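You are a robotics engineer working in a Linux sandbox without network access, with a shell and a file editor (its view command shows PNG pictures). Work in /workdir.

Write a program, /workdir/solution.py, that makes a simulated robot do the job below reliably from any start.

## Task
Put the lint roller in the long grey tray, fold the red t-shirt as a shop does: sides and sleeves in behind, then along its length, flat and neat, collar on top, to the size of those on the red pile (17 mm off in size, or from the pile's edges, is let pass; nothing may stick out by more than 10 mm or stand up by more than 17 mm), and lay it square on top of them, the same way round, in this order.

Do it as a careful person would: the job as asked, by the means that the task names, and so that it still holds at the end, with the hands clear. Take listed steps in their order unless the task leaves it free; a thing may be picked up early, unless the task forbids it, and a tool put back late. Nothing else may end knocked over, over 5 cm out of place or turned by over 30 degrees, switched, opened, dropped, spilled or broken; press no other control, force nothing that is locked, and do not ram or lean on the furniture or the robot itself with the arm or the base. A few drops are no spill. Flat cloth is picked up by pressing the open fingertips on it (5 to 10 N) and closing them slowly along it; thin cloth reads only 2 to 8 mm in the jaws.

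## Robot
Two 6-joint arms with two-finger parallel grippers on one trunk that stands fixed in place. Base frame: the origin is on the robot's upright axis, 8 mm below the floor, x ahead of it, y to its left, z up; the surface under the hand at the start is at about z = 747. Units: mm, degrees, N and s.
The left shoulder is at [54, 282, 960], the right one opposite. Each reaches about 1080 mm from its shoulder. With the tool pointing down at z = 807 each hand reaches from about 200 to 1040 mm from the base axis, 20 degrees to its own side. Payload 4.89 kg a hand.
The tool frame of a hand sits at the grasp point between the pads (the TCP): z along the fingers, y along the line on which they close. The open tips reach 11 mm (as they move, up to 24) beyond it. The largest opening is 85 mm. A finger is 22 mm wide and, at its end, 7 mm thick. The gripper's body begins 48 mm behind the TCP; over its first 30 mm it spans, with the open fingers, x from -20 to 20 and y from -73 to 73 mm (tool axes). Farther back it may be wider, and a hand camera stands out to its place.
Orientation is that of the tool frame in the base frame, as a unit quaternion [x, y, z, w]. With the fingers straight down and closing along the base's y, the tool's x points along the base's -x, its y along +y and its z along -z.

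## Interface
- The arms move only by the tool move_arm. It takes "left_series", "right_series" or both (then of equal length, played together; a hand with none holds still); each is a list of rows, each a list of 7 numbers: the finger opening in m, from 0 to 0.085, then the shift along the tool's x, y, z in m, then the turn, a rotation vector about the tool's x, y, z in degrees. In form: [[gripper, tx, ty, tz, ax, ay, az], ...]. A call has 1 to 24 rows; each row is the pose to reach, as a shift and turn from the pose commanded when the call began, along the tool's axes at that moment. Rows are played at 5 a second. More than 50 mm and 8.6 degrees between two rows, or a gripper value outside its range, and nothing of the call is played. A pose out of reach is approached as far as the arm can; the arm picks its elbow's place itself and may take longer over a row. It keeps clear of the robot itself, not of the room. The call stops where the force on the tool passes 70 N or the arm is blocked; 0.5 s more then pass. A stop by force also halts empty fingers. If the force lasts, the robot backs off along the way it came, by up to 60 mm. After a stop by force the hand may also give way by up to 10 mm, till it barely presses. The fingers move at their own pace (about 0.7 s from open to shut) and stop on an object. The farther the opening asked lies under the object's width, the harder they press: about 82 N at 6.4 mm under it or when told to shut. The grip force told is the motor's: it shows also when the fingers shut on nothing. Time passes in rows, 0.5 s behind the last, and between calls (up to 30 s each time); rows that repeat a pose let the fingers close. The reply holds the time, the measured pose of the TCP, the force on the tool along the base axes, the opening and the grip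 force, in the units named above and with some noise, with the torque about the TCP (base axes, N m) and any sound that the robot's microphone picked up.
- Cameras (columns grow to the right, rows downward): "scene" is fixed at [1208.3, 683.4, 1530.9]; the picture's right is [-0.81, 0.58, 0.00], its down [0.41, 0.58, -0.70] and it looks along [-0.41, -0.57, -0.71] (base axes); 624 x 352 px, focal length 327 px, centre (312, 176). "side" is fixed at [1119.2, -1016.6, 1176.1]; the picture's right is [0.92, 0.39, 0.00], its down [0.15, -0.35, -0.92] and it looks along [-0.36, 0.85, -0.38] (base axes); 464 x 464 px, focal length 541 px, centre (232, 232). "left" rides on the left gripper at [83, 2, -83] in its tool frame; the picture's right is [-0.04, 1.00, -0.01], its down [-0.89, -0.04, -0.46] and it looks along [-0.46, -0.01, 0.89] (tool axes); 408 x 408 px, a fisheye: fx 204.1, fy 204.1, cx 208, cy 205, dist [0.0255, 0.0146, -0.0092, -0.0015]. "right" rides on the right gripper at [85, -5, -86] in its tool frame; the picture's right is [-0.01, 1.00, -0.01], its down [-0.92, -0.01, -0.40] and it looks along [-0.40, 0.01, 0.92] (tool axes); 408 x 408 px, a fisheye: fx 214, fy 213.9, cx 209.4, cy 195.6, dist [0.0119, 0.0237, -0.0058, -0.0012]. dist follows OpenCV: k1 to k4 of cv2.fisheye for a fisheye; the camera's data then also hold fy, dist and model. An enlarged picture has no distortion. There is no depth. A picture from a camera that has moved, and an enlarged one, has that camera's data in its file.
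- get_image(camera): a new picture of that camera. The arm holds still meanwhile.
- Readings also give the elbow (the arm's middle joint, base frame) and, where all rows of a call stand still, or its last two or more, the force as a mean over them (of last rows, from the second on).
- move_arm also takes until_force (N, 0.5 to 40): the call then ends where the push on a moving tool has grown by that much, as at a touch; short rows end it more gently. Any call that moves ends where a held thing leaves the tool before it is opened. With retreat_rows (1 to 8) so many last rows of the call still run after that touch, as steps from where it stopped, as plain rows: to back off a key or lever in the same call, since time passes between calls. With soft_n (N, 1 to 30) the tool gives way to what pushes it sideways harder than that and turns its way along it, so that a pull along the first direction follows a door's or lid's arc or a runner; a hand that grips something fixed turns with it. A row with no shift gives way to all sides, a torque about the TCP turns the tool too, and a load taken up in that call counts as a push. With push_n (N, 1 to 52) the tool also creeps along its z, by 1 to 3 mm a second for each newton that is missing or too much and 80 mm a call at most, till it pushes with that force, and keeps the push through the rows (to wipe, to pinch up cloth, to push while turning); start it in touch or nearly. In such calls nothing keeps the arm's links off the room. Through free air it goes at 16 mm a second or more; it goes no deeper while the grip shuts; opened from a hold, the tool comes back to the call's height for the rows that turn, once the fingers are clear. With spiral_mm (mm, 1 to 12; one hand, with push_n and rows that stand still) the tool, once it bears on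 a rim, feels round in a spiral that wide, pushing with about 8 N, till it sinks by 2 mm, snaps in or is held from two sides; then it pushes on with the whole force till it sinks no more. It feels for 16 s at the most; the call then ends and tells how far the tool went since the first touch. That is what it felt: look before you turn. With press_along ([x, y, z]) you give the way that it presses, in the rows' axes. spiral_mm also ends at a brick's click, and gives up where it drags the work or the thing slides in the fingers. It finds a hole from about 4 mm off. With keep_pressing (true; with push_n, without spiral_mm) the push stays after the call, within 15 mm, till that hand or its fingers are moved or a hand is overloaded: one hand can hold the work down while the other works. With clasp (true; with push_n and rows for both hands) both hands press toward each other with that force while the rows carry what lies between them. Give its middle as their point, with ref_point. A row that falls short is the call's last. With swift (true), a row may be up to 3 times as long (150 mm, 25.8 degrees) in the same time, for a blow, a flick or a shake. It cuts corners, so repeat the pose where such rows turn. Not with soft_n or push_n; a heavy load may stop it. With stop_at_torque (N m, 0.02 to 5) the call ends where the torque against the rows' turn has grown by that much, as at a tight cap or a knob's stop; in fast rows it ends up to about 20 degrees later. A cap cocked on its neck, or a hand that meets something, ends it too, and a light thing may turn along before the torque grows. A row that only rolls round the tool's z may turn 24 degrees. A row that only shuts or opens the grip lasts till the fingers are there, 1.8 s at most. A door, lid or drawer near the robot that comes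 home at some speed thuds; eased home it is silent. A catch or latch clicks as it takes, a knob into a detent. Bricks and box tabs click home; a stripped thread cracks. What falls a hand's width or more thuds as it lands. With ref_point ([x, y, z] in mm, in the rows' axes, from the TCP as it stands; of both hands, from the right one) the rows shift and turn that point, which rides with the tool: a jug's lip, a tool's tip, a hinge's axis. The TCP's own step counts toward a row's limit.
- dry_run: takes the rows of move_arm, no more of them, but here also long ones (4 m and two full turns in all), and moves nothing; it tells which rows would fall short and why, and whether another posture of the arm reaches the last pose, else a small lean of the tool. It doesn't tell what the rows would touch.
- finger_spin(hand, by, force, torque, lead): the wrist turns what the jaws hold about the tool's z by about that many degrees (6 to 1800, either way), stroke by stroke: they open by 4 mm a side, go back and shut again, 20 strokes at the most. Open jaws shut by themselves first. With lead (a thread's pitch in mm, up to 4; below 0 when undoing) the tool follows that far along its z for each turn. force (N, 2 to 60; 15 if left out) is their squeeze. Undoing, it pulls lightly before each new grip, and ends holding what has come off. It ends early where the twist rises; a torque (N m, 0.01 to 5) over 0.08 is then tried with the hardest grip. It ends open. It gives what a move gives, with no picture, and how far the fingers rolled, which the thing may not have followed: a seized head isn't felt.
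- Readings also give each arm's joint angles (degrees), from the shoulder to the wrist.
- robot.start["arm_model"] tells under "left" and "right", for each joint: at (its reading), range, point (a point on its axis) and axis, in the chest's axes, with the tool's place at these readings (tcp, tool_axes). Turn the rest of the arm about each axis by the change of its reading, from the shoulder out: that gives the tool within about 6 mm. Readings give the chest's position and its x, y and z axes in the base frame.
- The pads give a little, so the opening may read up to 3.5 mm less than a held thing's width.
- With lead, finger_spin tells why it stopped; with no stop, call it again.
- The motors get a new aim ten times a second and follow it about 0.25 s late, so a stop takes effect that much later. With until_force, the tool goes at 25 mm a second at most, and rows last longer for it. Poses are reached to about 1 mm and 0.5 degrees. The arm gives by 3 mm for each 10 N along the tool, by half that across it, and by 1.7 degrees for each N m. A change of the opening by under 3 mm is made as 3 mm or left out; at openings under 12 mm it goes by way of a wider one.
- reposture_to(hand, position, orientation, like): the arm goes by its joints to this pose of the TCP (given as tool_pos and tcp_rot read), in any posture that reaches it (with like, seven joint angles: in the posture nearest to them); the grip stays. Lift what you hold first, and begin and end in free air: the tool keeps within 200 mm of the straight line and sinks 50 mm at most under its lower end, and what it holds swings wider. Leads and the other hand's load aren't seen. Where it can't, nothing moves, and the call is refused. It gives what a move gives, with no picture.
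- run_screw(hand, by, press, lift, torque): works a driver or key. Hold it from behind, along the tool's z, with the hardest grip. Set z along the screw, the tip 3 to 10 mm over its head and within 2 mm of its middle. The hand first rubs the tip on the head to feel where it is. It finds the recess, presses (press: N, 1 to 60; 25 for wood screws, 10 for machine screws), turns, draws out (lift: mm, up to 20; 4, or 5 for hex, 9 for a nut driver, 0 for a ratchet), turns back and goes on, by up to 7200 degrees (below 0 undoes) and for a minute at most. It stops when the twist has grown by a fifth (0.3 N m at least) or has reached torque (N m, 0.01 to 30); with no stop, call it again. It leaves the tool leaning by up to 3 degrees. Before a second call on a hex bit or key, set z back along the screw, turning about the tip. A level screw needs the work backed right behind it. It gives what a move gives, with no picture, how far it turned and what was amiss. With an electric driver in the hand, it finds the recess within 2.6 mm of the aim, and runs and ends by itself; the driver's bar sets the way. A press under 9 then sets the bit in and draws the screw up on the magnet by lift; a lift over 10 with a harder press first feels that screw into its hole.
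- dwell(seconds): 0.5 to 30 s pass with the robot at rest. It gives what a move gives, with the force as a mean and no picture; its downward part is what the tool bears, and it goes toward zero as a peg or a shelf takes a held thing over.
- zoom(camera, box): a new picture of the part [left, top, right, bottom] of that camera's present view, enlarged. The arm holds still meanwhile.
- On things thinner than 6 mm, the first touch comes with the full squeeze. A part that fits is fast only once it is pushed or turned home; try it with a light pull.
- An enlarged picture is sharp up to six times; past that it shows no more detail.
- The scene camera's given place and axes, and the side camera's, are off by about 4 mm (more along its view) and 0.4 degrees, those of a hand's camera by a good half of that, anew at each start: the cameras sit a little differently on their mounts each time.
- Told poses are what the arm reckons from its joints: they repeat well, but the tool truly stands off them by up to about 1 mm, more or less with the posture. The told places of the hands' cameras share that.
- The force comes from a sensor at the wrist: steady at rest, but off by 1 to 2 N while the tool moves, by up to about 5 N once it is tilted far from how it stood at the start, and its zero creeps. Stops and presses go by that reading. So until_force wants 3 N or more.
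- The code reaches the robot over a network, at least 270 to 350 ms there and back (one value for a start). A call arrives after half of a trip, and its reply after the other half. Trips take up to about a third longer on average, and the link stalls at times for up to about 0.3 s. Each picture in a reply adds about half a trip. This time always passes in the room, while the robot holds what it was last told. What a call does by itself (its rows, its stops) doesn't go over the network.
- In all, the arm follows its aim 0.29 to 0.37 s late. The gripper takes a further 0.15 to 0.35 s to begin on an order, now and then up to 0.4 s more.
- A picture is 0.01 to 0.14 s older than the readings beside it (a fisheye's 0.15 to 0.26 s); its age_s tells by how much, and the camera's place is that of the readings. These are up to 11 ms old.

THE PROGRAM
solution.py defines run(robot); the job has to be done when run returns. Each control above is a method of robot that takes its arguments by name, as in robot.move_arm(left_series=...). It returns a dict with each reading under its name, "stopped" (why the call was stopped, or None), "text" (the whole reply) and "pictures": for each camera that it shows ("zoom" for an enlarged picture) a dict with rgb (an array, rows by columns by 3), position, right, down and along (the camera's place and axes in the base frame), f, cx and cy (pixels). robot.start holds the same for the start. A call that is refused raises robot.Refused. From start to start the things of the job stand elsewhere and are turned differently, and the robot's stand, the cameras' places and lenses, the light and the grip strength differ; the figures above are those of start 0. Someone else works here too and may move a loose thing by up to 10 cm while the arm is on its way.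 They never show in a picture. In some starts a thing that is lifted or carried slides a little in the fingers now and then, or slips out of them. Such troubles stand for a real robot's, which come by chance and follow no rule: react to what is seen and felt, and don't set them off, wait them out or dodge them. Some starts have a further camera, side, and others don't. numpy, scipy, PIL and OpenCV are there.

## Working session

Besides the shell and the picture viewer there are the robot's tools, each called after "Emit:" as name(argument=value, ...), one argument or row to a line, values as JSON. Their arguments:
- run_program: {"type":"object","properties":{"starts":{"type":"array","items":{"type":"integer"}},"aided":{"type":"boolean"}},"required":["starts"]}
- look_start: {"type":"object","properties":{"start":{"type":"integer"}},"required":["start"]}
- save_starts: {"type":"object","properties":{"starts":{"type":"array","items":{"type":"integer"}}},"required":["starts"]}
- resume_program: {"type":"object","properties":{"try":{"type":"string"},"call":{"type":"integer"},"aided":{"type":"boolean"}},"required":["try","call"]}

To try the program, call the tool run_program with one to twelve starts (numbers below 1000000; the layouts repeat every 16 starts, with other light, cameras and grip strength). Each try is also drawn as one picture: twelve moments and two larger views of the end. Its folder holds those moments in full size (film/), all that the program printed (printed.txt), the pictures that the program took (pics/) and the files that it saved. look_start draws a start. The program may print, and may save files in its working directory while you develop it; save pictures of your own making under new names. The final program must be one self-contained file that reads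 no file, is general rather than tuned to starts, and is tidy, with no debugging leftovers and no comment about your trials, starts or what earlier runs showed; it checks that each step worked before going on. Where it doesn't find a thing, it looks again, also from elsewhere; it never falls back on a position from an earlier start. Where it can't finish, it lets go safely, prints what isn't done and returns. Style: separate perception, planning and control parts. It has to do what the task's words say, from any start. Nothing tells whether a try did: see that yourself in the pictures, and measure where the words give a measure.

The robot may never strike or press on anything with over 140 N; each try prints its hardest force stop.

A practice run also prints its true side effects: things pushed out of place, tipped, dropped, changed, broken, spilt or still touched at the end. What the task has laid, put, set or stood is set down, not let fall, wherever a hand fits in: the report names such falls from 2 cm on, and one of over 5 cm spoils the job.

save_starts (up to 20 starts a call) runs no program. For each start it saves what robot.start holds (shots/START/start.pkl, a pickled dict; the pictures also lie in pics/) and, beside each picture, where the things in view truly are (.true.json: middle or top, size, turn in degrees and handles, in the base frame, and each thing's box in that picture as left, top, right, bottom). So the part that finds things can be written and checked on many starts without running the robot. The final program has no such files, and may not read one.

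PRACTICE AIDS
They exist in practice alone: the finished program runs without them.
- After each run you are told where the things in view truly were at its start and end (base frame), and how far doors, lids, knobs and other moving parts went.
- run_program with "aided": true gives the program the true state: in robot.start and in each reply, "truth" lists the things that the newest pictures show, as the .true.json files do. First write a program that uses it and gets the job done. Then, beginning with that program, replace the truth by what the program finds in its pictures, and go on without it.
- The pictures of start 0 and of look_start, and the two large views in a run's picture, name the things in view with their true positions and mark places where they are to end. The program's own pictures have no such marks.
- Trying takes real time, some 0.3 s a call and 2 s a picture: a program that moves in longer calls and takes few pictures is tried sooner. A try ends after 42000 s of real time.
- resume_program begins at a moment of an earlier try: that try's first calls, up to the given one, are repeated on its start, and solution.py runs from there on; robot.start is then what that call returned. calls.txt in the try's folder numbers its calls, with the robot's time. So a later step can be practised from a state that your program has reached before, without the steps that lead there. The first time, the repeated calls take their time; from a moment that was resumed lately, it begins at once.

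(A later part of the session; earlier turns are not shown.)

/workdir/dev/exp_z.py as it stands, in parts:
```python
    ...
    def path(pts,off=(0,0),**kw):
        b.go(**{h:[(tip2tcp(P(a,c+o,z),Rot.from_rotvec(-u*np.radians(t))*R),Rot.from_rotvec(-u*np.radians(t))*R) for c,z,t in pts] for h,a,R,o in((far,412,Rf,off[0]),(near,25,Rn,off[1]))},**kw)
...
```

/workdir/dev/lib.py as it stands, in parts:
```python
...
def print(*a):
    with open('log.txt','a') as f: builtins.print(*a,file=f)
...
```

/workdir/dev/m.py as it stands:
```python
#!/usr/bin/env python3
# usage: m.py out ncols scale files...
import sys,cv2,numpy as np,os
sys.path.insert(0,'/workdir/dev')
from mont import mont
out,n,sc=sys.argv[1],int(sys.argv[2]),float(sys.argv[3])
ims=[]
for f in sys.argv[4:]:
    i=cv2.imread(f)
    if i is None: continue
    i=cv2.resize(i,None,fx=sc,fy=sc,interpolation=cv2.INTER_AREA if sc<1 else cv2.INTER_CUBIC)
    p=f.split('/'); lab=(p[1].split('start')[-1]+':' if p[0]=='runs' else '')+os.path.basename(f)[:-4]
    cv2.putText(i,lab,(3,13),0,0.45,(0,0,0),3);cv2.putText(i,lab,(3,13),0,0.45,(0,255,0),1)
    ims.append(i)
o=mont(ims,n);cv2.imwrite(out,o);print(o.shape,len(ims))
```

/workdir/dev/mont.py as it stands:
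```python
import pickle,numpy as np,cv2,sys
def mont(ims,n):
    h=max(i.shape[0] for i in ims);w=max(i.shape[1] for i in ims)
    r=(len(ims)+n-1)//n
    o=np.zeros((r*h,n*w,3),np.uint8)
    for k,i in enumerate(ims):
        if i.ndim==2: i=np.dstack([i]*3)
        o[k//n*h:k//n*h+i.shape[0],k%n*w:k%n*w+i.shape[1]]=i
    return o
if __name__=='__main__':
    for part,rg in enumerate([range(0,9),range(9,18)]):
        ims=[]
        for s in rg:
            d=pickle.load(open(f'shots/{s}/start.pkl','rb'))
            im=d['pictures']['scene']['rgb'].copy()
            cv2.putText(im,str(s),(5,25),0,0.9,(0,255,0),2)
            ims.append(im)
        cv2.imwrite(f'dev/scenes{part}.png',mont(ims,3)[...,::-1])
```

```bash
cd /workdir; S="224 225 227 228 229 234 239"; python3 dev/m.py /tmp/a.png 7 0.7 $(for s in $S; do ls runs/011_start$s/t*_strip.png; done); python3 dev/m.py /tmp/b.png 7 0.72 $(for s in $S; do ls runs/011_start$s/t*_folded.png; done) $(for s in $S; do ls runs/011_start$s/t*_stack.png 2>/dev/null| head -1; done); python3 -c "
import cv2,numpy as np
a,b=cv2.imread('/tmp/a.png'),cv2.imread('/tmp/b.png'); w=min(a.shape[1],b.shape[1]); cv2.imwrite('/tmp/a.png',np.vstack([a[:,:w],b[:,:w]]))"; for s in $S; do echo "== $s"; grep -E "pinch|strip|widths|END|PAT|pat|folded shirt" runs/011_start$s/log.txt | sed -E "s/ corn.*//; s/mid \[[^]]*\]//; s/, /,/g" | cut -c1-150; done
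```

```text
(378, 1470, 3) 7
(418, 1463, 3) 13
== 224
 pinch {'right': 2.9,'left': 3.5}
[122] #58 rt669 strip [770.0,48.6,747.5,2.1] 440 200
   widths [216,213,206,204,200,200,200,201,201,201,200,199,197,195,193,192] out 13
   strip own [[-224,55,1],[-220,-65,1],[109,29,1],[111,-62,5]] neck [207,17,1]  top 26
 pinch {'left': 6.4,'right': 4.0}
[151] #68 rt1284 folded shirt [771.3,45.6,747.5,1.4] 235 232
   widths [202,207,218,232,242,247,245,232] out 11
   folded shirt own [[71,74,11],[47,-129,5],[30,-27,4],[7,-27,11]] neck [104,31,1]  top 53
 pinch {'left': 6.4,'right': 4.4}
   widths [196,210,224,232,239,244,237] out 6
   END own [[75,94,3],[51,-107,-18],[60,-30,15],[44,9,6]] neck [108,37,2]  top 44
== 225
 pinch {'right': 2.4,'left': 2.4}
[92] #42 rt554 strip [741.1,40.4,736.6,11.9] 435 193
   widths [192,193,194,193,192,193,194,194,194,194,193,192,191,189,189,186] out 1
   strip own [[-219,60,1],[-221,-54,1],[109,40,0],[117,-62,5]] neck [210,8,1]  top 27
 pinch {'left': 5.2,'right': 6.4}
[122] #52 rt1154 folded shirt [740.8,43.4,736.6,12.4] 229 201
   widths [201,193,197,199,203,206,208,201] out 4
   folded shirt own [[60,43,7],[45,-66,9],[9,-5,4],[28,-42,10]] neck [108,6,1]  top 43
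 pinch {'left': 5.2,'right': 3.2}
 pinch {'left': 5.6,'right': 7.1}
   widths [201,218,220,215,211,213,211] out 4
   END own [[60,58,4],[44,-65,10],[13,2,5],[36,-29,11]] neck [106,21,1]  top 45
  pat -95 72 0.3 top 45
  pat -95 -72 0.3 top 45
  pat -98 0 0.2 top 45
  pat -55 75 3.6 top 45
  pat -55 -75 3.6 top 41
  pat 10 75 0.9 top 40
  pat 10 -75 1.3 top 40
   widths [197,216,217,215,209,211,209] out 5
   PAT own [[60,58,4],[45,-65,10],[13,2,5],[36,-29,10]] neck [108,21,1]  top 39
== 227
 pinch {'right': 4.0,'left': 3.6}
[124] #59 rt978 strip [755.8,49.1,731.0,10.9] 433 197
   widths [202,199,202,201,198,197,198,198,198,197,196,194,194,193,190,187] out 4
   strip own [[-223,57,2],[-222,-58,2],[109,38,1],[113,-61,6]] neck [210,8,2]  top 31
 pinch {'left': 6.8,'right': 6.0}
[155] #69 rt1631 folded shirt [760.9,51.3,731.0,11.1] 226 202
   widths [193,194,199,202,206,210,207,201] out 5
   folded shirt own [[82,62,2],[58,-54,2],[28,8,5],[27,-35,28]] neck [106,9,2]  top 40
 pinch {'left': 6.8,'right': 4.8}
   widths [172,208,208,217,216,214,219] out 4
   END own [[90,78,2],[83,-63,12],[53,-8,9],[36,-34,12]] neck [112,9,1]  top 45
  pat -95 72 0.9 top 49
  pat -95 -72 0.4 top 49
  pat -98 0 0.3 top 49
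  pat -55 75 3.5 top 45
  pat -55 -75 1.8 top 45
  pat 10 75 3.3 top 41
  pat 10 -75 3.6 top 42
   widths [175,208,210,218,216,215,218] out 3
   PAT own [[90,78,2],[85,-62,10],[53,-8,9],[36,-34,12]] neck [114,8,0]  top 38
== 228
 pinch {'right': 3.9,'left': 2.9}
[347] #161 rt1127 strip [759.4,23.3,735.6,-8.2] 437 207
   widths [206,209,210,210,209,209,209,208,208,206,204,203,201,199,196,193] out 1
   strip own [[-222,58,1],[-223,-59,1],[102,37,0],[117,-45,5]] neck [209,8,1]  top 28
 pinch {'left': 6.8,'right': 7.5}
[378] #171 rt1798 folded shirt [763.3,26.8,735.6,-6.6] 229 212
   widths [212,212,210,209,213,216,217,209] out 3
   folded shirt own [[69,69,7],[43,-70,10],[6,-5,4],[21,-33,9]] neck [105,9,1]  top 42
 pinch {'left': 8.3,'right': 8.3}
   widths [157,223,226,228,227,226,222] out 3
   END own [[70,76,4],[44,-70,9],[15,-8,5],[33,-31,7]] neck [104,7,1]  top 49
== 229
 pinch {'right': 2.9,'left': 2.9}
[125] #55 rt697 strip [767.9,45.1,731.0,0.4] 435 197
   widths [213,211,209,205,202,199,197,197,196,197,197,197,196,192,190,188] out 9
   strip own [[-223,57,1],[-224,-62,1],[102,40,0],[116,-51,5]] neck [207,9,1]  top 22
 pinch {'left': 4.8,'right': 6.1}
[152] #65 rt1212 folded shirt [772.2,46.8,731.0,0.6] 230 207
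   widths [208,205,207,206,209,212,210,203] out 3
   folded shirt own [[56,47,3],[44,-63,8],[0,-2,4],[14,-27,12]] neck [105,7,1]  top 41
 pinch {'left': 6.4,'right': 4.5}
   widths [192,209,212,214,223,225,227] out 9
   END own [[71,70,17],[47,141,-47],[63,3,6],[52,76,8]] neck [110,21,1]  top 56
  pat -95 72 -0.1 top 56
  pat -95 -72 0.3 top 56
  pat -98 0 0.1 top 56
  pat -55 75 4.7 top 48
  pat -55 -75 0.3 top 48
  pat 10 75 4.7 top 47
  pat 10 -75 0.3 top 47
   widths [186,204,209,216,225,228,231] out 6
   PAT own [[72,70,15],[47,141,-48],[62,2,5],[51,76,7]] neck [110,19,1]  top 47
== 234
 pinch {'left': 3.5,'right': 4.1}
[122] #54 rt757 strip [760.1,-12.1,736.6,-4.6] 431 193
   widths [203,196,195,194,194,194,195,194,193,193,192,191,188,187,186,185] out 6
   strip own [[-223,58,1],[-220,-61,1],[113,61,5],[106,-37,1]] neck [206,-10,1]  top 26
 pinch {'left': 6.7,'right': 6.7}
[146] #64 rt1240 folded shirt [760.8,-12.9,736.6,-5.9] 217 197
   widths [198,186,186,195,198,198,197] out 1
   folded shirt own [[80,57,6],[67,-41,3],[16,51,17],[16,-11,17]] neck [98,-15,1]  top 39
 pinch {'left': 4.3,'right': 6.4}
   widths [155,159,209,201,206,206,206,202] out 4
   END own [[139,71,-35],[89,-34,9],[63,40,15],[57,58,7]] neck [109,-5,8]  top 46
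== 239
 pinch {'left': 3.0,'right': 3.0}
[150] #70 rt775 strip [781.1,-31.3,747.6,-8.9] 433 196
   widths [198,200,199,198,198,198,197,197,196,195,193,191,191,190,189,189] out 3
   strip own [[-214,47,1],[-218,-49,1],[119,56,5],[106,2,0]] neck [212,3,1]  top 23
 pinch {'left': 6.5,'right': 6.5}
[176] #80 rt1266 folded shirt [781.1,-32.9,747.6,-10.5] 231 202
   widths [201,199,198,202,214,224,216,201] out 16
   folded shirt own [[46,58,5],[56,-92,3],[25,45,13],[7,4,4]] neck [112,5,1]  top 46
 pinch {'left': 7.6,'right': 3.4}
 pinch {'left': 6.1,'right': 2.7}
 pinch {'left': 5.7,'right': 2.7}
    j.fold_sides(); j.fold_length(); j.stack(); log('pile top',j.pile.frame.z-j.table); final(j,'END')
```

View /tmp/a.png

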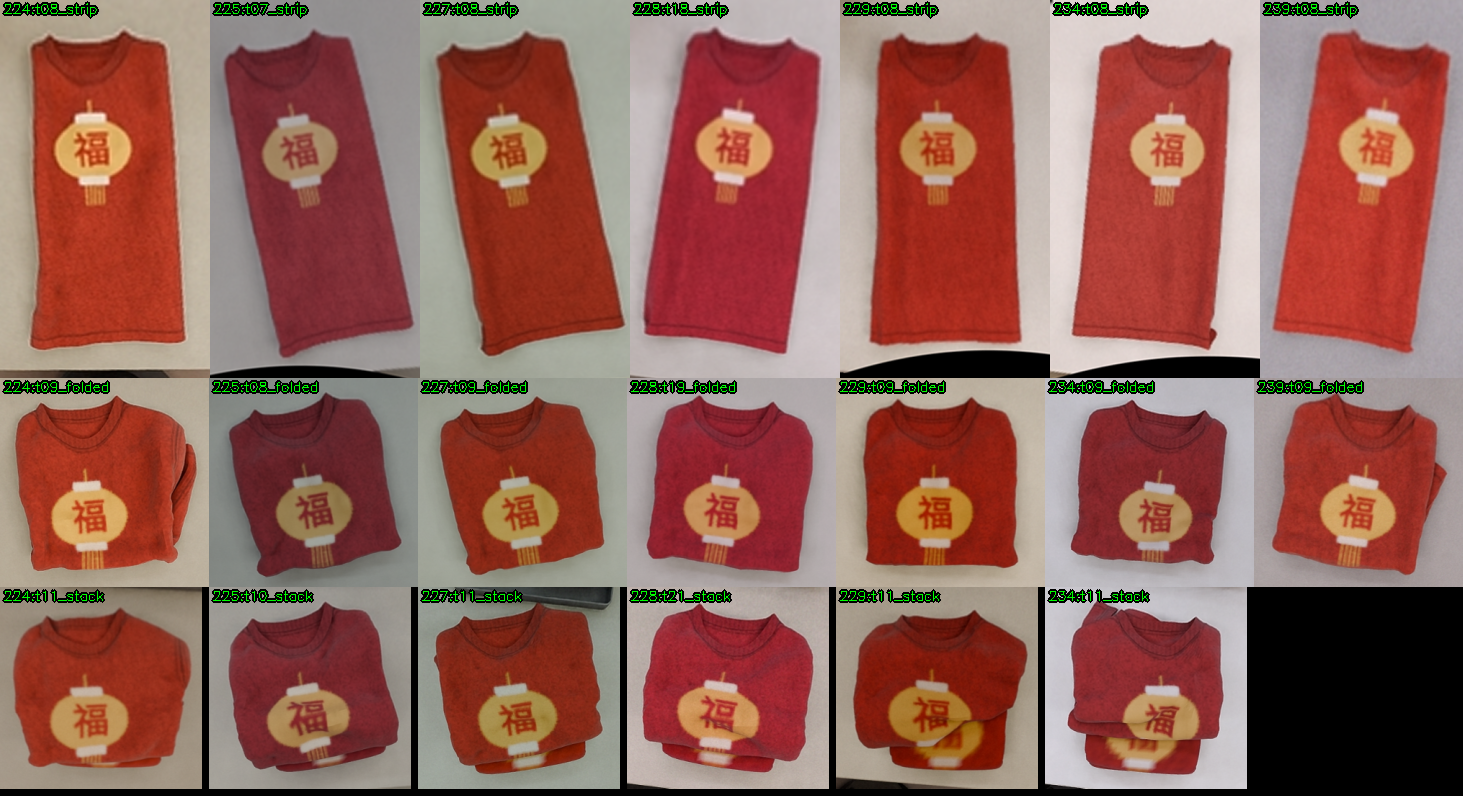

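```bash
cd /workdir
cut -c1-130 runs/011_start230/log.txt | grep -E "^\[" ; cut -c1-215 runs/011_start230/moves.txt | sed -n 8,42p | grep -vE "g85|g45" | sed -E 's/stopped in row [0-9]+ \((left|right) hand\): the force on the tool changed.*/TOUCH/'; echo; grep -h -E "left the|leav|slip|sound|thud" runs/011_*/moves.txt | cut -c1-330; python3 - <<'E'
import sys,glob; sys.path.insert(0,'dev')
from wrap import *
ims=[]
for s,pat in ((228,'c03[8-9]*right*'),(228,'c04[0-1]*right*'),(235,'c03[3-6]*right*'),(235,'c04[2-4]*zoom*'),(233,'c03[0-3]*left*')):
    fs=sorted(glob.glob(f'runs/011_start{s}/{pat}pkl')); print(fs)
    if fs: c,T=pickle.load(open(fs[-1],'rb')); ims+= [c['rgb'][:,:,::-1]]
cv2.imwrite('/tmp/a.png',cv2.resize(np.hstack(ims),None,fx=.75,fy=.75))
E
```

```text
[7] #5 rt11 shirt [758.3, 40.3, 739.0, 4.4] true [752.0, 50.0, 737.0] None
[12] #7 rt16 tray [874.7, -392.2, 739.0, -68.1] 250 94 true [872.0, -389.0, 745.0] -68.0
[16] #10 rt21 lint roller [722.0, 352.4, 739.0, -3.6] 195 23 true [723.0, 353.0, 754.0] -93.0
[37] #24 rt46 lint roller [630.6, 255.4, 733.5, 6.5] 200 23 true [631.0, 256.0, 754.0] -84.0
[79] #42 rt386 tray [825.1, -527.4, 733.5, -52.5] 254 95 true [823.0, -525.0, 745.0] -52.0
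[84] #45 rt392 lint roller [620.5, 264.7, 733.5, 5.4] 199 23 true [622.0, 266.0, 754.0] -85.0
[118] #60 rt433 lint roller [827.8, -529.2, 733.5, -52.4] 200 26 true [827.0, -529.0, 758.0] -143.0
[121] #63 rt438 pile [632.0, -318.8, 733.5, -14.3] 227 187 true [628.0, -323.0, 785.0] -112.0
15 [26] rt30 l:[686.2, 354.2, 762.5] g50.4 F[0.1, -0.2, 0.0] 
16 [28] rt33 l:[686.3, 354.2, 762.3] g22.3 F[0.4, 0.2, 0.0] 
17 [29] rt35 l:[685.8, 354.0, 806.1] g22.3 F[0.7, -0.4, -0.4] 
18 [31] rt38 l:[595.3, 248.6, 807.1] g22.3 F[0.7, 0.4, 1.5] 
19 [33] rt40 l:[595.6, 248.4, 805.6] g22.3 F[0.8, -0.4, 1.1] TOUCH
27 [45] rt54 r:[596.1, 249.6, 789.5] g50.4 F[-0.2, 0.4, 0.2] 
28 [48] rt57 r:[596.3, 249.6, 755.1] g50.4 F[-0.5, 0.0, 0.8] TOUCH
29 [50] rt58 r:[596.2, 249.5, 763.0] g50.4 F[-0.7, -0.3, 0.0] 
30 [52] rt61 r:[596.2, 249.6, 762.9] g22.3 F[0.5, -0.2, -0.3] 
31 [54] rt63 r:[596.6, 249.7, 806.5] g22.3 F[0.0, 0.0, -0.5] 
32 [59] rt207 r:[860.2, -359.2, 805.9] g22.3 F[-0.4, 0.9, 1.9] 
34 [64] rt332 r:[716.4, 71.8, 811.0] g22.3 F[0.3, -0.3, 0.3] 
35 [67] rt371 r:[593.8, 250.7, 807.7] g22.3 F[-0.1, -0.6, -0.6] 
36 [68] rt374 r:[594.5, 250.6, 805.9] g22.3 F[-0.4, -0.5, 0.0] TOUCH
48 [94] rt401 r:[584.3, 260.1, 789.1] g50.0 F[-0.3, -0.1, 0.2] 
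49 [97] rt404 r:[584.5, 260.1, 755.1] g50.0 F[-0.3, -0.8, 0.5] TOUCH
50 [98] rt405 r:[584.0, 260.2, 763.1] g50.0 F[-0.4, -0.5, -0.8] 
51 [100] rt408 r:[584.0, 260.2, 763.1] g22.3 F[-1.5, -0.8, 1.7] 
52 [101] rt410 r:[583.8, 260.2, 806.7] g22.3 F[0.2, 0.1, -1.4] 
53 [107] rt417 r:[804.3, -498.2, 807.0] g22.3 F[-0.9, 0.2, -0.4] 
55 [109] rt421 r:[803.8, -498.9, 806.9] g22.3 F[-0.5, -0.2, 0.2] 
56 [112] rt425 r:[803.5, -498.6, 766.9] g22.3 F[-1.0, -0.4, 0.6] TOUCH
57 [114] rt427 r:[803.4, -498.7, 766.9] g44.8 F[-0.5, -0.8, 0.1] 
58 [116] rt429 r:[803.5, -498.8, 827.1] g44.8 F[-0.3, -0.4, 0.9] 

19 [34] rt42 l:[608.4, 246.1, 809.3] g0.0 F[0.1, -0.7, -1.5] stopped in row 17 (left hand): the held thing left the tool; the commanded pose is now the measured one
['runs/011_start228/c039_right_right.pkl']
[]
['runs/011_start235/c035_right_right.pkl']
[]
['runs/011_start233/c030_left_zoom.pkl', 'runs/011_start233/c032_left_left.pkl']
```

View /tmp/a.png

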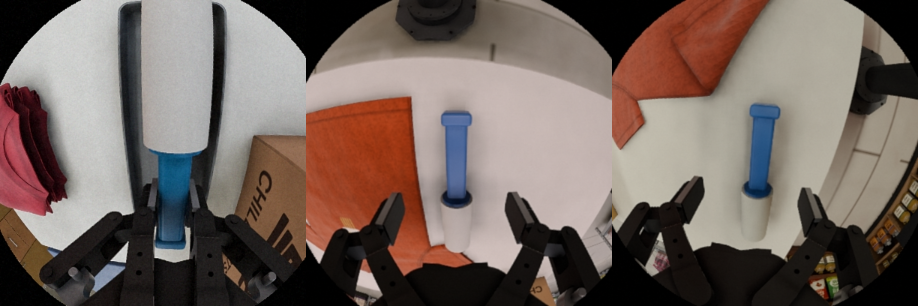

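```bash
cd /workdir; ls; ls dev; ls runs | tail -30
```

```text
dev
pics
runs
shots
solution.py
start0
__pycache__
a.png
b.png
core.py
exp_008.py
exp_z.py
lib.py
m.py
mont.py
scenes0.png
scenes1.png
t1.py
t_perc.py
truths.py
wrap.py
008_start50
008_start66
008_start82
008_start98
009_start192
009_start195
009_start197
009_start198
009_start200
009_start201
009_start202
009_start203
009_start204
009_start207
010_start208
010_start209
010_start212
010_start213
011_start224
011_start225
011_start227
011_start228
011_start229
011_start230
011_start232
011_start233
011_start234
011_start235
011_start236
011_start239
```

```bash
cd /workdir; sed -n 1,470p dev/core.py
```

```text
"""Puts the lint roller in the tray, shop-folds the red t-shirt and lays it on the red pile.

Lengths are in mm, angles in degrees and forces in N, all in the robot's base frame.
"""
import itertools
from typing import NamedTuple

import cv2
import numpy as np
from scipy import ndimage
from scipy.spatial import cKDTree
from scipy.spatial.transform import Rotation, Slerp

SIDE = {'left': 1, 'right': -1}
OTHER = {'left': 'right', 'right': 'left'}
UP = np.array([0.0, 0.0, 1.0])


class Trouble(Exception):
    """A step did not work."""


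class Slipped(Trouble):
    """What a hand held has left it."""


def wrap(angle):
    return (angle + 180) % 360 - 180


def heading(vector):
    return np.degrees(np.arctan2(vector[1], vector[0]))


class Frame(NamedTuple):
    """A place on a level surface: u runs along its yaw, v to the left of that."""
    x: float
    y: float
    z: float
    yaw: float = 0.0

    @property
    def u(self):
        return np.array([np.cos(np.radians(self.yaw)), np.sin(np.radians(self.yaw)), 0.0])

    @property
    def v(self):
        return np.cross(UP, self.u)

    def at(self, u=0.0, v=0.0, height=0.0):
        return np.array(self[:3]) + np.multiply.outer(u, self.u) + np.multiply.outer(v, self.v) + height * UP

    def local(self, points):
        offsets = np.asarray(points)[..., :2] - self[:2]
        return offsets @ self.u[:2], offsets @ self.v[:2]

    def moved(self, u=0.0, v=0.0, turn=0.0):
        return Frame(*self.at(u, v), wrap(self.yaw + turn))

    def distance(self, other):
        return np.hypot(self.x - other[0], self.y - other[1])


# ----------------------------------------------------------------------------------------------
# Perception
# ----------------------------------------------------------------------------------------------

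class Box(NamedTuple):
    """A thing's footprint about its middle; `whole` tells that all of it was seen."""
    frame: Frame
    length: float
    width: float
    whole: bool = True


class Folded(NamedTuple):
    """Folded cloth about its middle, u toward the collar, with its widths from end to end."""
    frame: Frame
    length: float
    widths: np.ndarray
    sticks_out: float
    whole: bool

    @property
    def width(self):
        return np.median(self.widths)


class Shirt(NamedTuple):
    """The open shirt about its middle, and the points of its outline."""
    frame: Frame
    outline: np.ndarray
    whole: bool


# Left half of the shirt's cut, as (u, v) from the middle of the hem round to the middle of the neck.
CUT = np.array([(0, 0), (0, 166), (263, 167), (250, 205), (339, 262), (402, 160), (437, 70), (450, 54),
                (441, 38), (436, 0)], float)
CUT_MIDDLE = 233
HANDLE_SHARE = 0.54     # of the lint roller's length


def project(camera, points):
    """Pixels at which a camera sees points; far outside the picture where it cannot see them."""
    rays = np.asarray(points, float) - camera['position']
    x, y, z = rays @ camera['right'], rays @ camera['down'], rays @ camera['along']
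    if camera.get('model') == 'fisheye':
        radius = np.hypot(x, y) + 1e-9
        angle = np.arctan2(radius, z)
        bent = angle * np.polyval([*camera['dist'][::-1], 1], angle ** 2)
        scale = np.where(angle * camera['f'] < 0.53 * len(camera['rgb']), bent / radius, 1e3)
    else:
        scale = np.where(z > 1, 1 / np.maximum(z, 1), 1e3)
    return np.stack([camera['cx'] + camera['f'] * x * scale,
                     camera['cy'] + camera.get('fy', camera['f']) * y * scale], -1)


class TopView:
    """A picture redrawn on a level plane, with the table's colour taken as white."""

    def __init__(self, camera, frame, half_length, half_width, step=1.0):
        self.z, self.step = frame.z, step
        u, v = np.meshgrid(np.arange(-half_length, half_length, step),
                           np.arange(-half_width, half_width, step), indexing='ij')
        places = frame.at(u, v)
        self.xy = places[..., :2]
        pixels = project(camera, places).astype(np.float32) - 0.5
        self.seen = ((pixels >= 0) & (pixels <= np.array(camera['rgb'].shape[1::-1]) - 1)).all(-1)
        rgb = cv2.remap(camera['rgb'].astype(np.float32), pixels, None, cv2.INTER_LINEAR,
                        borderMode=cv2.BORDER_REPLICATE)
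        rgb = cv2.GaussianBlur(rgb, (0, 0), 1.0)
        colours = rgb[self.seen] if self.seen.any() else rgb[0]
        paleness = colours.min(-1)
        white = np.median(colours[paleness >= np.percentile(paleness, 65)], 0)
        self.r, self.g, self.b = np.moveaxis(rgb / np.maximum(white, 1), -1, 0)
        self.light = (self.r + self.g + self.b) / 3
        self.redness = (self.r - self.g) / (self.r + self.g + 0.06)
        self.blueness = (self.b - self.r) / (self.b + self.r + 0.06)

    @property
    def red(self):
        return self.seen & (self.redness > 0.24) & (self.r - self.g > 1.6 * (self.g - self.b))

    @property
    def blue(self):
        return self.seen & (self.blueness > 0.2) & (self.b > 0.3)

    def grey(self, lightest):
        black = ndimage.binary_opening(self.light < 0.17, iterations=round(6 / self.step))
        return (self.seen & (self.light < lightest) & (abs(self.blueness) < 0.16)
                & ~ndimage.binary_dilation(black, iterations=3))

    def blobs(self, mask, least_area, mend=0.0, trim=0.0):
        """The mask's patches, filled in, each with whether it lies wholly in view."""
        mask = mask.astype(np.uint8)
        for operation, size in ((cv2.MORPH_OPEN, trim), (cv2.MORPH_CLOSE, mend)):
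            size = round(size / self.step) | 1
            mask = cv2.morphologyEx(mask, operation, cv2.getStructuringElement(cv2.MORPH_ELLIPSE, (size, size)))
        labels, _ = ndimage.label(ndimage.binary_fill_holes(mask))
        rim = ~ndimage.binary_erosion(self.seen, iterations=2)
        areas = np.bincount(labels.ravel())[1:] * self.step ** 2
        for label in np.flatnonzero(areas >= least_area) + 1:
            blob = labels == label
            yield blob, not (blob & rim).any()

    def within(self, frame, half_length, half_width):
        u, v = frame.local(self.xy)
        return self.seen & (abs(u) < half_length) & (abs(v) < half_width)


def table_height(first, second, around):
    """The height at which two cameras agree on where the flat red cloth lies."""
    def mismatch(z):
        views = [TopView(camera, around._replace(z=z), 300, 330, 3.0) for camera in (first, second)]
        both = np.logical_and(*[view.seen & (view.r > 0.25) for view in views])
        return np.mean((views[0].red ^ views[1].red)[both])

    coarse = min(around.z + np.arange(-36, 37, 6.0), key=mismatch)
    return min(coarse + np.arange(-4, 4.1), key=mismatch) - 1


def roll_likeness(view, frame):
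    """How much the stretch about `frame` looks like a pale roll, shaded on both sides."""
    near = view.within(frame, 28, 30)
    if near.sum() * view.step ** 2 < 2500:
        return 0.0
    v = frame.local(view.xy[near])[1]
    profile = ndimage.median(view.g[near], ((v + 30) // 5).astype(int), np.arange(12))
    pale = min(profile[4:8]) > 0.55
    return pale * np.sqrt(np.ptp(profile[:6]) * np.ptp(profile[6:]))


def find_roller(view):
    """The lint roller by its blue handle; u points from the handle to the roll."""
    best, best_score = None, 0.0
    for blob, whole in view.blobs(view.blue, 900, mend=5, trim=7):
        points = view.xy[blob]
        axis = np.linalg.svd(points - points.mean(0), full_matrices=False)[2][0]
        handle = Frame(*points.mean(0), view.z, heading(axis))
        u = handle.local(points)[0]
        length = np.ptp(u)
        width = len(points) * view.step ** 2 / length
        if not (50 < length < 155 and 14 < width < 45):
            continue
        for turn in (0, 180):
            middle = handle.moved((u.min() + u.max()) / 2, 0, turn).moved((length / HANDLE_SHARE - length) / 2)
            score = roll_likeness(view, middle.moved(56)) + 0.01
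            if score > best_score:
                best = Box(middle, length / HANDLE_SHARE, width, whole and length > 85 and score > 0.05)
                best_score = score
    return best


def find_tray(view):
    """The tray as a long grey rectangle; u points to the robot's right."""
    best, best_score = None, 0.0
    for lightest in (0.5, 0.58, 0.66, 0.74, 0.82):
        for blob, whole in view.blobs(view.grey(lightest), 7000, mend=7, trim=3):
            points = view.xy[ndimage.binary_opening(blob, iterations=round(8 / view.step))]
            if len(points) < 10:
                continue
            (x, y), (length, width), yaw = cv2.minAreaRect(points.astype(np.float32))
            if width > length:
                length, width, yaw = width, length, yaw + 90
            filled = len(points) * view.step ** 2 / (length * width)
            whole = whole and length > 215 and filled > 0.88
            if length < 340 and 60 < width < 135 and filled + whole > max(best_score, 0.55):
                best = Box(Frame(x, y, view.z, yaw % 180 - 180), length, width, whole)
                best_score = filled + whole
        if best and best.whole:
            break
    return best


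def tray_lies_at(view, tray):
    """Whether the tray's rim is where it was, in a picture that the hand and the roller partly hide."""
    half_length, half_width = tray.length / 2, tray.width / 2
    clear = view.seen & ~ndimage.binary_dilation(view.blue, iterations=3)
    clear &= tray.frame.local(view.xy)[0] < -50
    walls = view.within(tray.frame, half_length - 3, half_width - 3)
    walls &= ~view.within(tray.frame, half_length - 13, half_width - 13)
    around = view.within(tray.frame, half_length + 20, half_width + 20)
    around &= ~view.within(tray.frame, half_length + 10, half_width + 10)
    walls, around = view.r[walls & clear], view.r[around & clear]
    if not (len(walls) and len(around)):
        return False
    pale = np.median(around)
    return np.mean(walls < 0.88 * pale) > 0.8 and np.mean(around > 0.72 * pale) > 0.85


def find_folded(view, lengths, near):
    """The folded red cloth nearest to `near` whose length lies between `lengths`."""
    found = []
    for blob, whole in view.blobs(view.red, 18000, mend=9, trim=3):
        points = view.xy[blob]
        frame = Frame(*points.mean(0), view.z, (cv2.minAreaRect(points.astype(np.float32))[2] + 45) % 90 - 45)
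        for _ in range(3):
            u, v = frame.local(points)
            first, last = np.percentile(u, [0.6, 99.95])
            stations = np.arange(first + 15, last - 40, 8.0)
            edges = np.array([(v[abs(u - at) < 3].min(), v[abs(u - at) < 3].max()) for at in stations])
            if len(stations) < 8:
                break
            slope, offset = np.polyfit(stations, edges.mean(1), 1)
            middle = (first + last) / 2
            frame = frame.moved(middle, offset + slope * middle, np.degrees(np.arctan(slope)))
        else:
            widths = np.ptp(edges, axis=1) + view.step
            sticks_out = abs(frame.local(points)[1]).max() - np.median(widths) / 2
            if lengths[0] < last - first < lengths[1] and 130 < np.median(widths) < 270:
                found.append(Folded(frame, last - first + 3, widths, sticks_out, whole))
    return min(found, key=lambda cloth: cloth.frame.distance(near), default=None)


def cut_outline(side):
    """Points along one half of the shirt's cut."""
    run = np.r_[0, np.cumsum(np.linalg.norm(np.diff(CUT, axis=0), axis=1))]
    steps = np.arange(0, run[-1], 4.0)
    return np.stack([np.interp(steps, run, CUT[:, 0]), side * np.interp(steps, run, CUT[:, 1])], 1)


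def fit_cut(cut, outline, frame, slacks=(30, 15, 8, 4)):
    """Lays points of the cut on an outline; gives the hem's frame and by how much each point misses."""
    tree = cKDTree(outline)
    for slack in np.repeat(slacks, 8):
        misses, nearest = tree.query(frame.at(*cut.T)[:, :2])
        weights = 1 / (1 + (misses / slack) ** 2) ** 2
        source, target = cut @ [1, 1j], outline[nearest] @ [1, 1j]
        source_mean, target_mean = np.average(source, weights=weights), np.average(target, weights=weights)
        turn = np.angle(np.sum(weights * np.conj(source - source_mean) * (target - target_mean)))
        origin = target_mean - np.exp(1j * turn) * source_mean
        frame = Frame(origin.real, origin.imag, frame.z, np.degrees(turn))
    return frame, tree.query(frame.at(*cut.T)[:, :2])[0]


def find_shirt(view):
    """The open shirt, as the largest red patch with the shirt's cut fitted to it."""
    blob, whole = max(view.blobs(view.red, 85000, mend=5), key=lambda found: found[0].sum(), default=(None, None))
    if blob is None:
        return None
    outline = view.xy[blob & ~ndimage.binary_erosion(blob)]
    cut = np.vstack([cut_outline(side) for side in (1, -1)])
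    fits = [fit_cut(cut, outline, Frame(*view.xy[blob].mean(0), view.z, yaw).moved(-CUT_MIDDLE))
            for yaw in range(-180, 180, 20)]
    hem, misses = max(fits, key=lambda fit: np.mean(fit[1] < 5))
    return Shirt(hem.moved(CUT_MIDDLE), outline, np.mean(misses < 10) > (0.4 if whole else 0.7))


# ----------------------------------------------------------------------------------------------
# Planning
# ----------------------------------------------------------------------------------------------

class Pose(NamedTuple):
    """Where a hand's TCP is, how the tool is turned and how far its fingers are open."""
    tcp: np.ndarray
    rot: Rotation
    grip: float

    def shifted(self, by, grip=None):
        return Pose(self.tcp + by, self.rot, self.grip if grip is None else grip)


ARM_BASE = {hand: np.array([60.0, 420.0 * side, 960.0]) for hand, side in SIDE.items()}
WRIST_BEHIND, WRIST_ASIDE, WRIST_LINK, FULL_STRETCH = 242, 134, 100, 806
OPEN = 85.0
CAMERA_OFFSET = 82      # the hand's camera sits this far beside and behind the TCP
HANDLE_GRIP = 36        # the handle is held this far from the roller's middle
CARRY_HEIGHT = 44       # of the roller's underside
PILE_CLEARANCE = 215    # from the pile's edge to the middle of the folding place

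# Side folds: the pinches on the shirt as (u, v); then the way of the fingertips as (across the
# finished strip, height, tilt), out to lay the lower flap and back to lay the body and the other flap.
HEM_PINCH, SHOULDER_PINCH = (25, 88), (412, 85)
SWEEP_OUT = ((175, 370, 0), (115, 345, 0), (15, 290, 0), (-85, 225, 0), (-135, 185, 0))
SWEEP_BACK = ((-111, 162, 0), (-76, 144, 0), (-11, 124, 0), (29, 92, 8), (59, 52, 17), (73, 10, 25))
SHOULDER_LEAD = 12

# Length fold: the pinches on the strip as (u, v), and the way of the fingertips as (u, height, tilt).
WAIST_PINCH = (205, 58)
FOLD_UP = ((235, 45, 0), (300, 130, 8), (355, 197, 15), (380, 205, 15))
FOLD_DOWN = ((305, 192, 15), (240, 165, 15), (175, 105, 15), (143, 48, 22), (130, 15, 30))
WAIST_LEAN = 10

# Carrying the folded shirt by its side edges: the way in as (along the pile, height, slack, lean).
EDGE_GRIP, EDGE_LEAN, EDGE_OPENING, EDGE_INSET = 0, 18, 44, 0
LANDING = ((45, 95, 10, 45), (35, 55, 10, 45), (14, 28, 5, 50), (0, 14, 0, 55))


def tip_reach(grip):
    """How far the fingertips stand beyond the TCP at an opening."""
    return np.sqrt(57.15 ** 2 - (grip / 2 - 6) ** 2) - 33.15


def pointing_down(yaw):
    """Fingers down and closing across the heading `yaw`, the camera behind them."""
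    return Rotation.from_euler('z', yaw, degrees=True) * Rotation.from_quat([0, 1, 0, 0])


def leaned(rot, toward, angle):
    """The tool with its fingers swung toward a level direction."""
    return Rotation.from_rotvec(np.cross(toward, UP) * angle, degrees=True) * rot


def tips_at(point, rot, grip=0.0):
    """The pose that has the shut fingertips at a point."""
    return Pose(point - rot.apply([0, 0, tip_reach(0)]), rot, grip)


def resting_at(point, rot, grip):
    """The pose that has the open fingers about a point, their lowest corner at its height."""
    x, y, z = rot.as_matrix()[2]
    depth = abs(x) * 10 + abs(y) * (grip / 2 + 6) - z * tip_reach(grip)
    return Pose(np.array([*tips_at(point, rot).tcp[:2], point[2] + depth]), rot, grip)


def reaches(hand, pose):
    along = pose.rot.apply([0, 0, 1])
    wrist = pose.tcp - WRIST_BEHIND * along - ARM_BASE[hand]
    aside = np.degrees(np.arcsin(min(1, WRIST_ASIDE / np.hypot(*wrist[:2]))))
    plane = Frame(0, 0, 0, heading(wrist) + SIDE[hand] * aside)
    link = np.cross(along, plane.v)
    forearm_end = wrist - WRIST_LINK * link / np.linalg.norm(link)
    return np.hypot(forearm_end @ plane.u, forearm_end[2]) < FULL_STRETCH


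def leaning_to_reach(hand, point, rot, toward, most=40):
    """Shut fingertips at a point, leaning toward a direction as little as the arm's length allows."""
    for angle in range(0, most + 1, 2):
        pose = tips_at(point, leaned(rot, toward, angle))
        if reaches(hand, pose):
            return pose
    raise Trouble(f'the {hand} hand cannot reach {np.round(point)}')


def viewpoint(hand, frame, height):
    """The hand with its camera at a height over a place, or as near to there as it reaches."""
    pose = Pose(frame.at(CAMERA_OFFSET, 0, height - CAMERA_OFFSET), pointing_down(frame.yaw), OPEN)
    homeward = Frame(0, 0, 0, heading(ARM_BASE[hand] - pose.tcp)).u
    while not reaches(hand, pose):
        pose = pose.shifted(5 * homeward)
    return pose


def parked(hand, table):
    return Pose(np.array([470.0, 540.0 * SIDE[hand], table + 290]), pointing_down(0), OPEN)


def handle_pose(roller, reverse, height, grip):
    """The hand at the handle of a roller whose frame lies on its support."""
    return tips_at(roller.at(-HANDLE_GRIP, 0, height), pointing_down(roller.yaw + 180 * reverse), grip)


def lies_in(roller, tray):
    u, v = tray.frame.local([roller.frame.at(end * roller.length / 2) for end in (-1, 1)])
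    return abs(u).max() < tray.length / 2 and abs(v).max() < tray.width / 2 - 12


def relay_place(shirt, hand, reverse):
    """Where `hand` lays the roller for the other one: on the bare table beside the shirt's body."""
    hem, side = shirt.frame.moved(-CUT_MIDDLE), SIDE[hand]
    place = hem.moved(60, side * 290, side * 90) if reverse else hem.moved(122, side * 220)
    while not reaches(OTHER[hand], handle_pose(place, False, 95, OPEN)):
        place = place._replace(y=place.y - 5 * side)
    return place


def pinch_points(shirt):
    """The side of the shirt that lies flat, and the two places to pinch on its fold line with their u."""
    hem = shirt.frame.moved(-CUT_MIDDLE)
    fits = {side: fit_cut(cut_outline(side), shirt.outline, hem, (15, 8, 4)) for side in (1, -1)}
    disorder = {side: np.mean(np.clip(misses - 3, 0, 10)) for side, (_, misses) in fits.items()}
    side = 1 if disorder[1] < disorder[-1] + 0.1 else -1
    (hem, misses), cut = fits[side], cut_outline(side)
    hem_upturned = misses[(cut[:, 0] == 0) & (abs(cut[:, 1]) > 55)].max() > 9
    near = (HEM_PINCH[0] + 45 * hem_upturned, HEM_PINCH[1])
    pinches = []
    for (u, v), part in ((near, cut[:, 0] < 240), (SHOULDER_PINCH, cut[:, 0] > 160)):
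        local, _ = fit_cut(cut[part], shirt.outline, hem, (6, 4))
        pinches.append((Frame(*local.at(u, side * v), hem.yaw), u))
    return side, pinches


def sweep(hand, pinch, strip, u, side, lead, lean):
    """One hand's pinch, lift, way out and way back for the side folds."""
    def pose(frame, along, across, height, tilt):
        rot = leaned(leaned(pointing_down(frame.yaw), frame.u, lean), -side * frame.v, tilt)
        return leaning_to_reach(hand, frame.at(along, side * across, height), rot, -SIDE[hand] * frame.v,
                                20 if height > 100 else 0)

    start = resting_at(pinch.at(), pose(pinch, 0, 0, 55, 0).rot, 30)
    lift = [pose(pinch, 0, -5, 40, 0), pose(pinch, 0, -20, 150, 0), pose(strip, u, 55, 310, 0)]
    out = [pose(strip, u, *step) for step in SWEEP_OUT]
    back = [pose(strip, u, across + lead, height, tilt) for across, height, tilt in SWEEP_BACK]
    return start, lift + out[:1], out[1:], back


def plan_side_folds(shirt, pile):
    """The strip's frame and each hand's sweep, chosen so that the hands have to lean the least."""
    side, pinches = pinch_points(shirt)
    hem = shirt.frame.moved(-CUT_MIDDLE)
    ends = ((*pinches[0], 0), (*pinches[1], SHOULDER_LEAD))
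    least_y = pile.frame.y + pile.width / 2 + PILE_CLEARANCE
    strips = [hem.moved(abs(turn), shift, turn) for shift in range(-120, 181, 20) for turn in (-7, 0, 7)]
    strips = sorted((strip for strip in strips if strip.at(200)[1] > least_y),
                    key=lambda strip: abs(strip.at(200)[1] - 40) + 4 * abs(strip.yaw - pile.frame.yaw))
    for leans in ((0, 26), (8, 30), (14, 34), (20, 38), (24, 42)):
        for strip, far in itertools.product(strips[:16], SIDE):
            try:
                return strip, {hand: sweep(hand, pinch, strip, u, side, lead, lean)
                               for hand, (pinch, u, lead), lean in zip((OTHER[far], far), ends, leans)}
```

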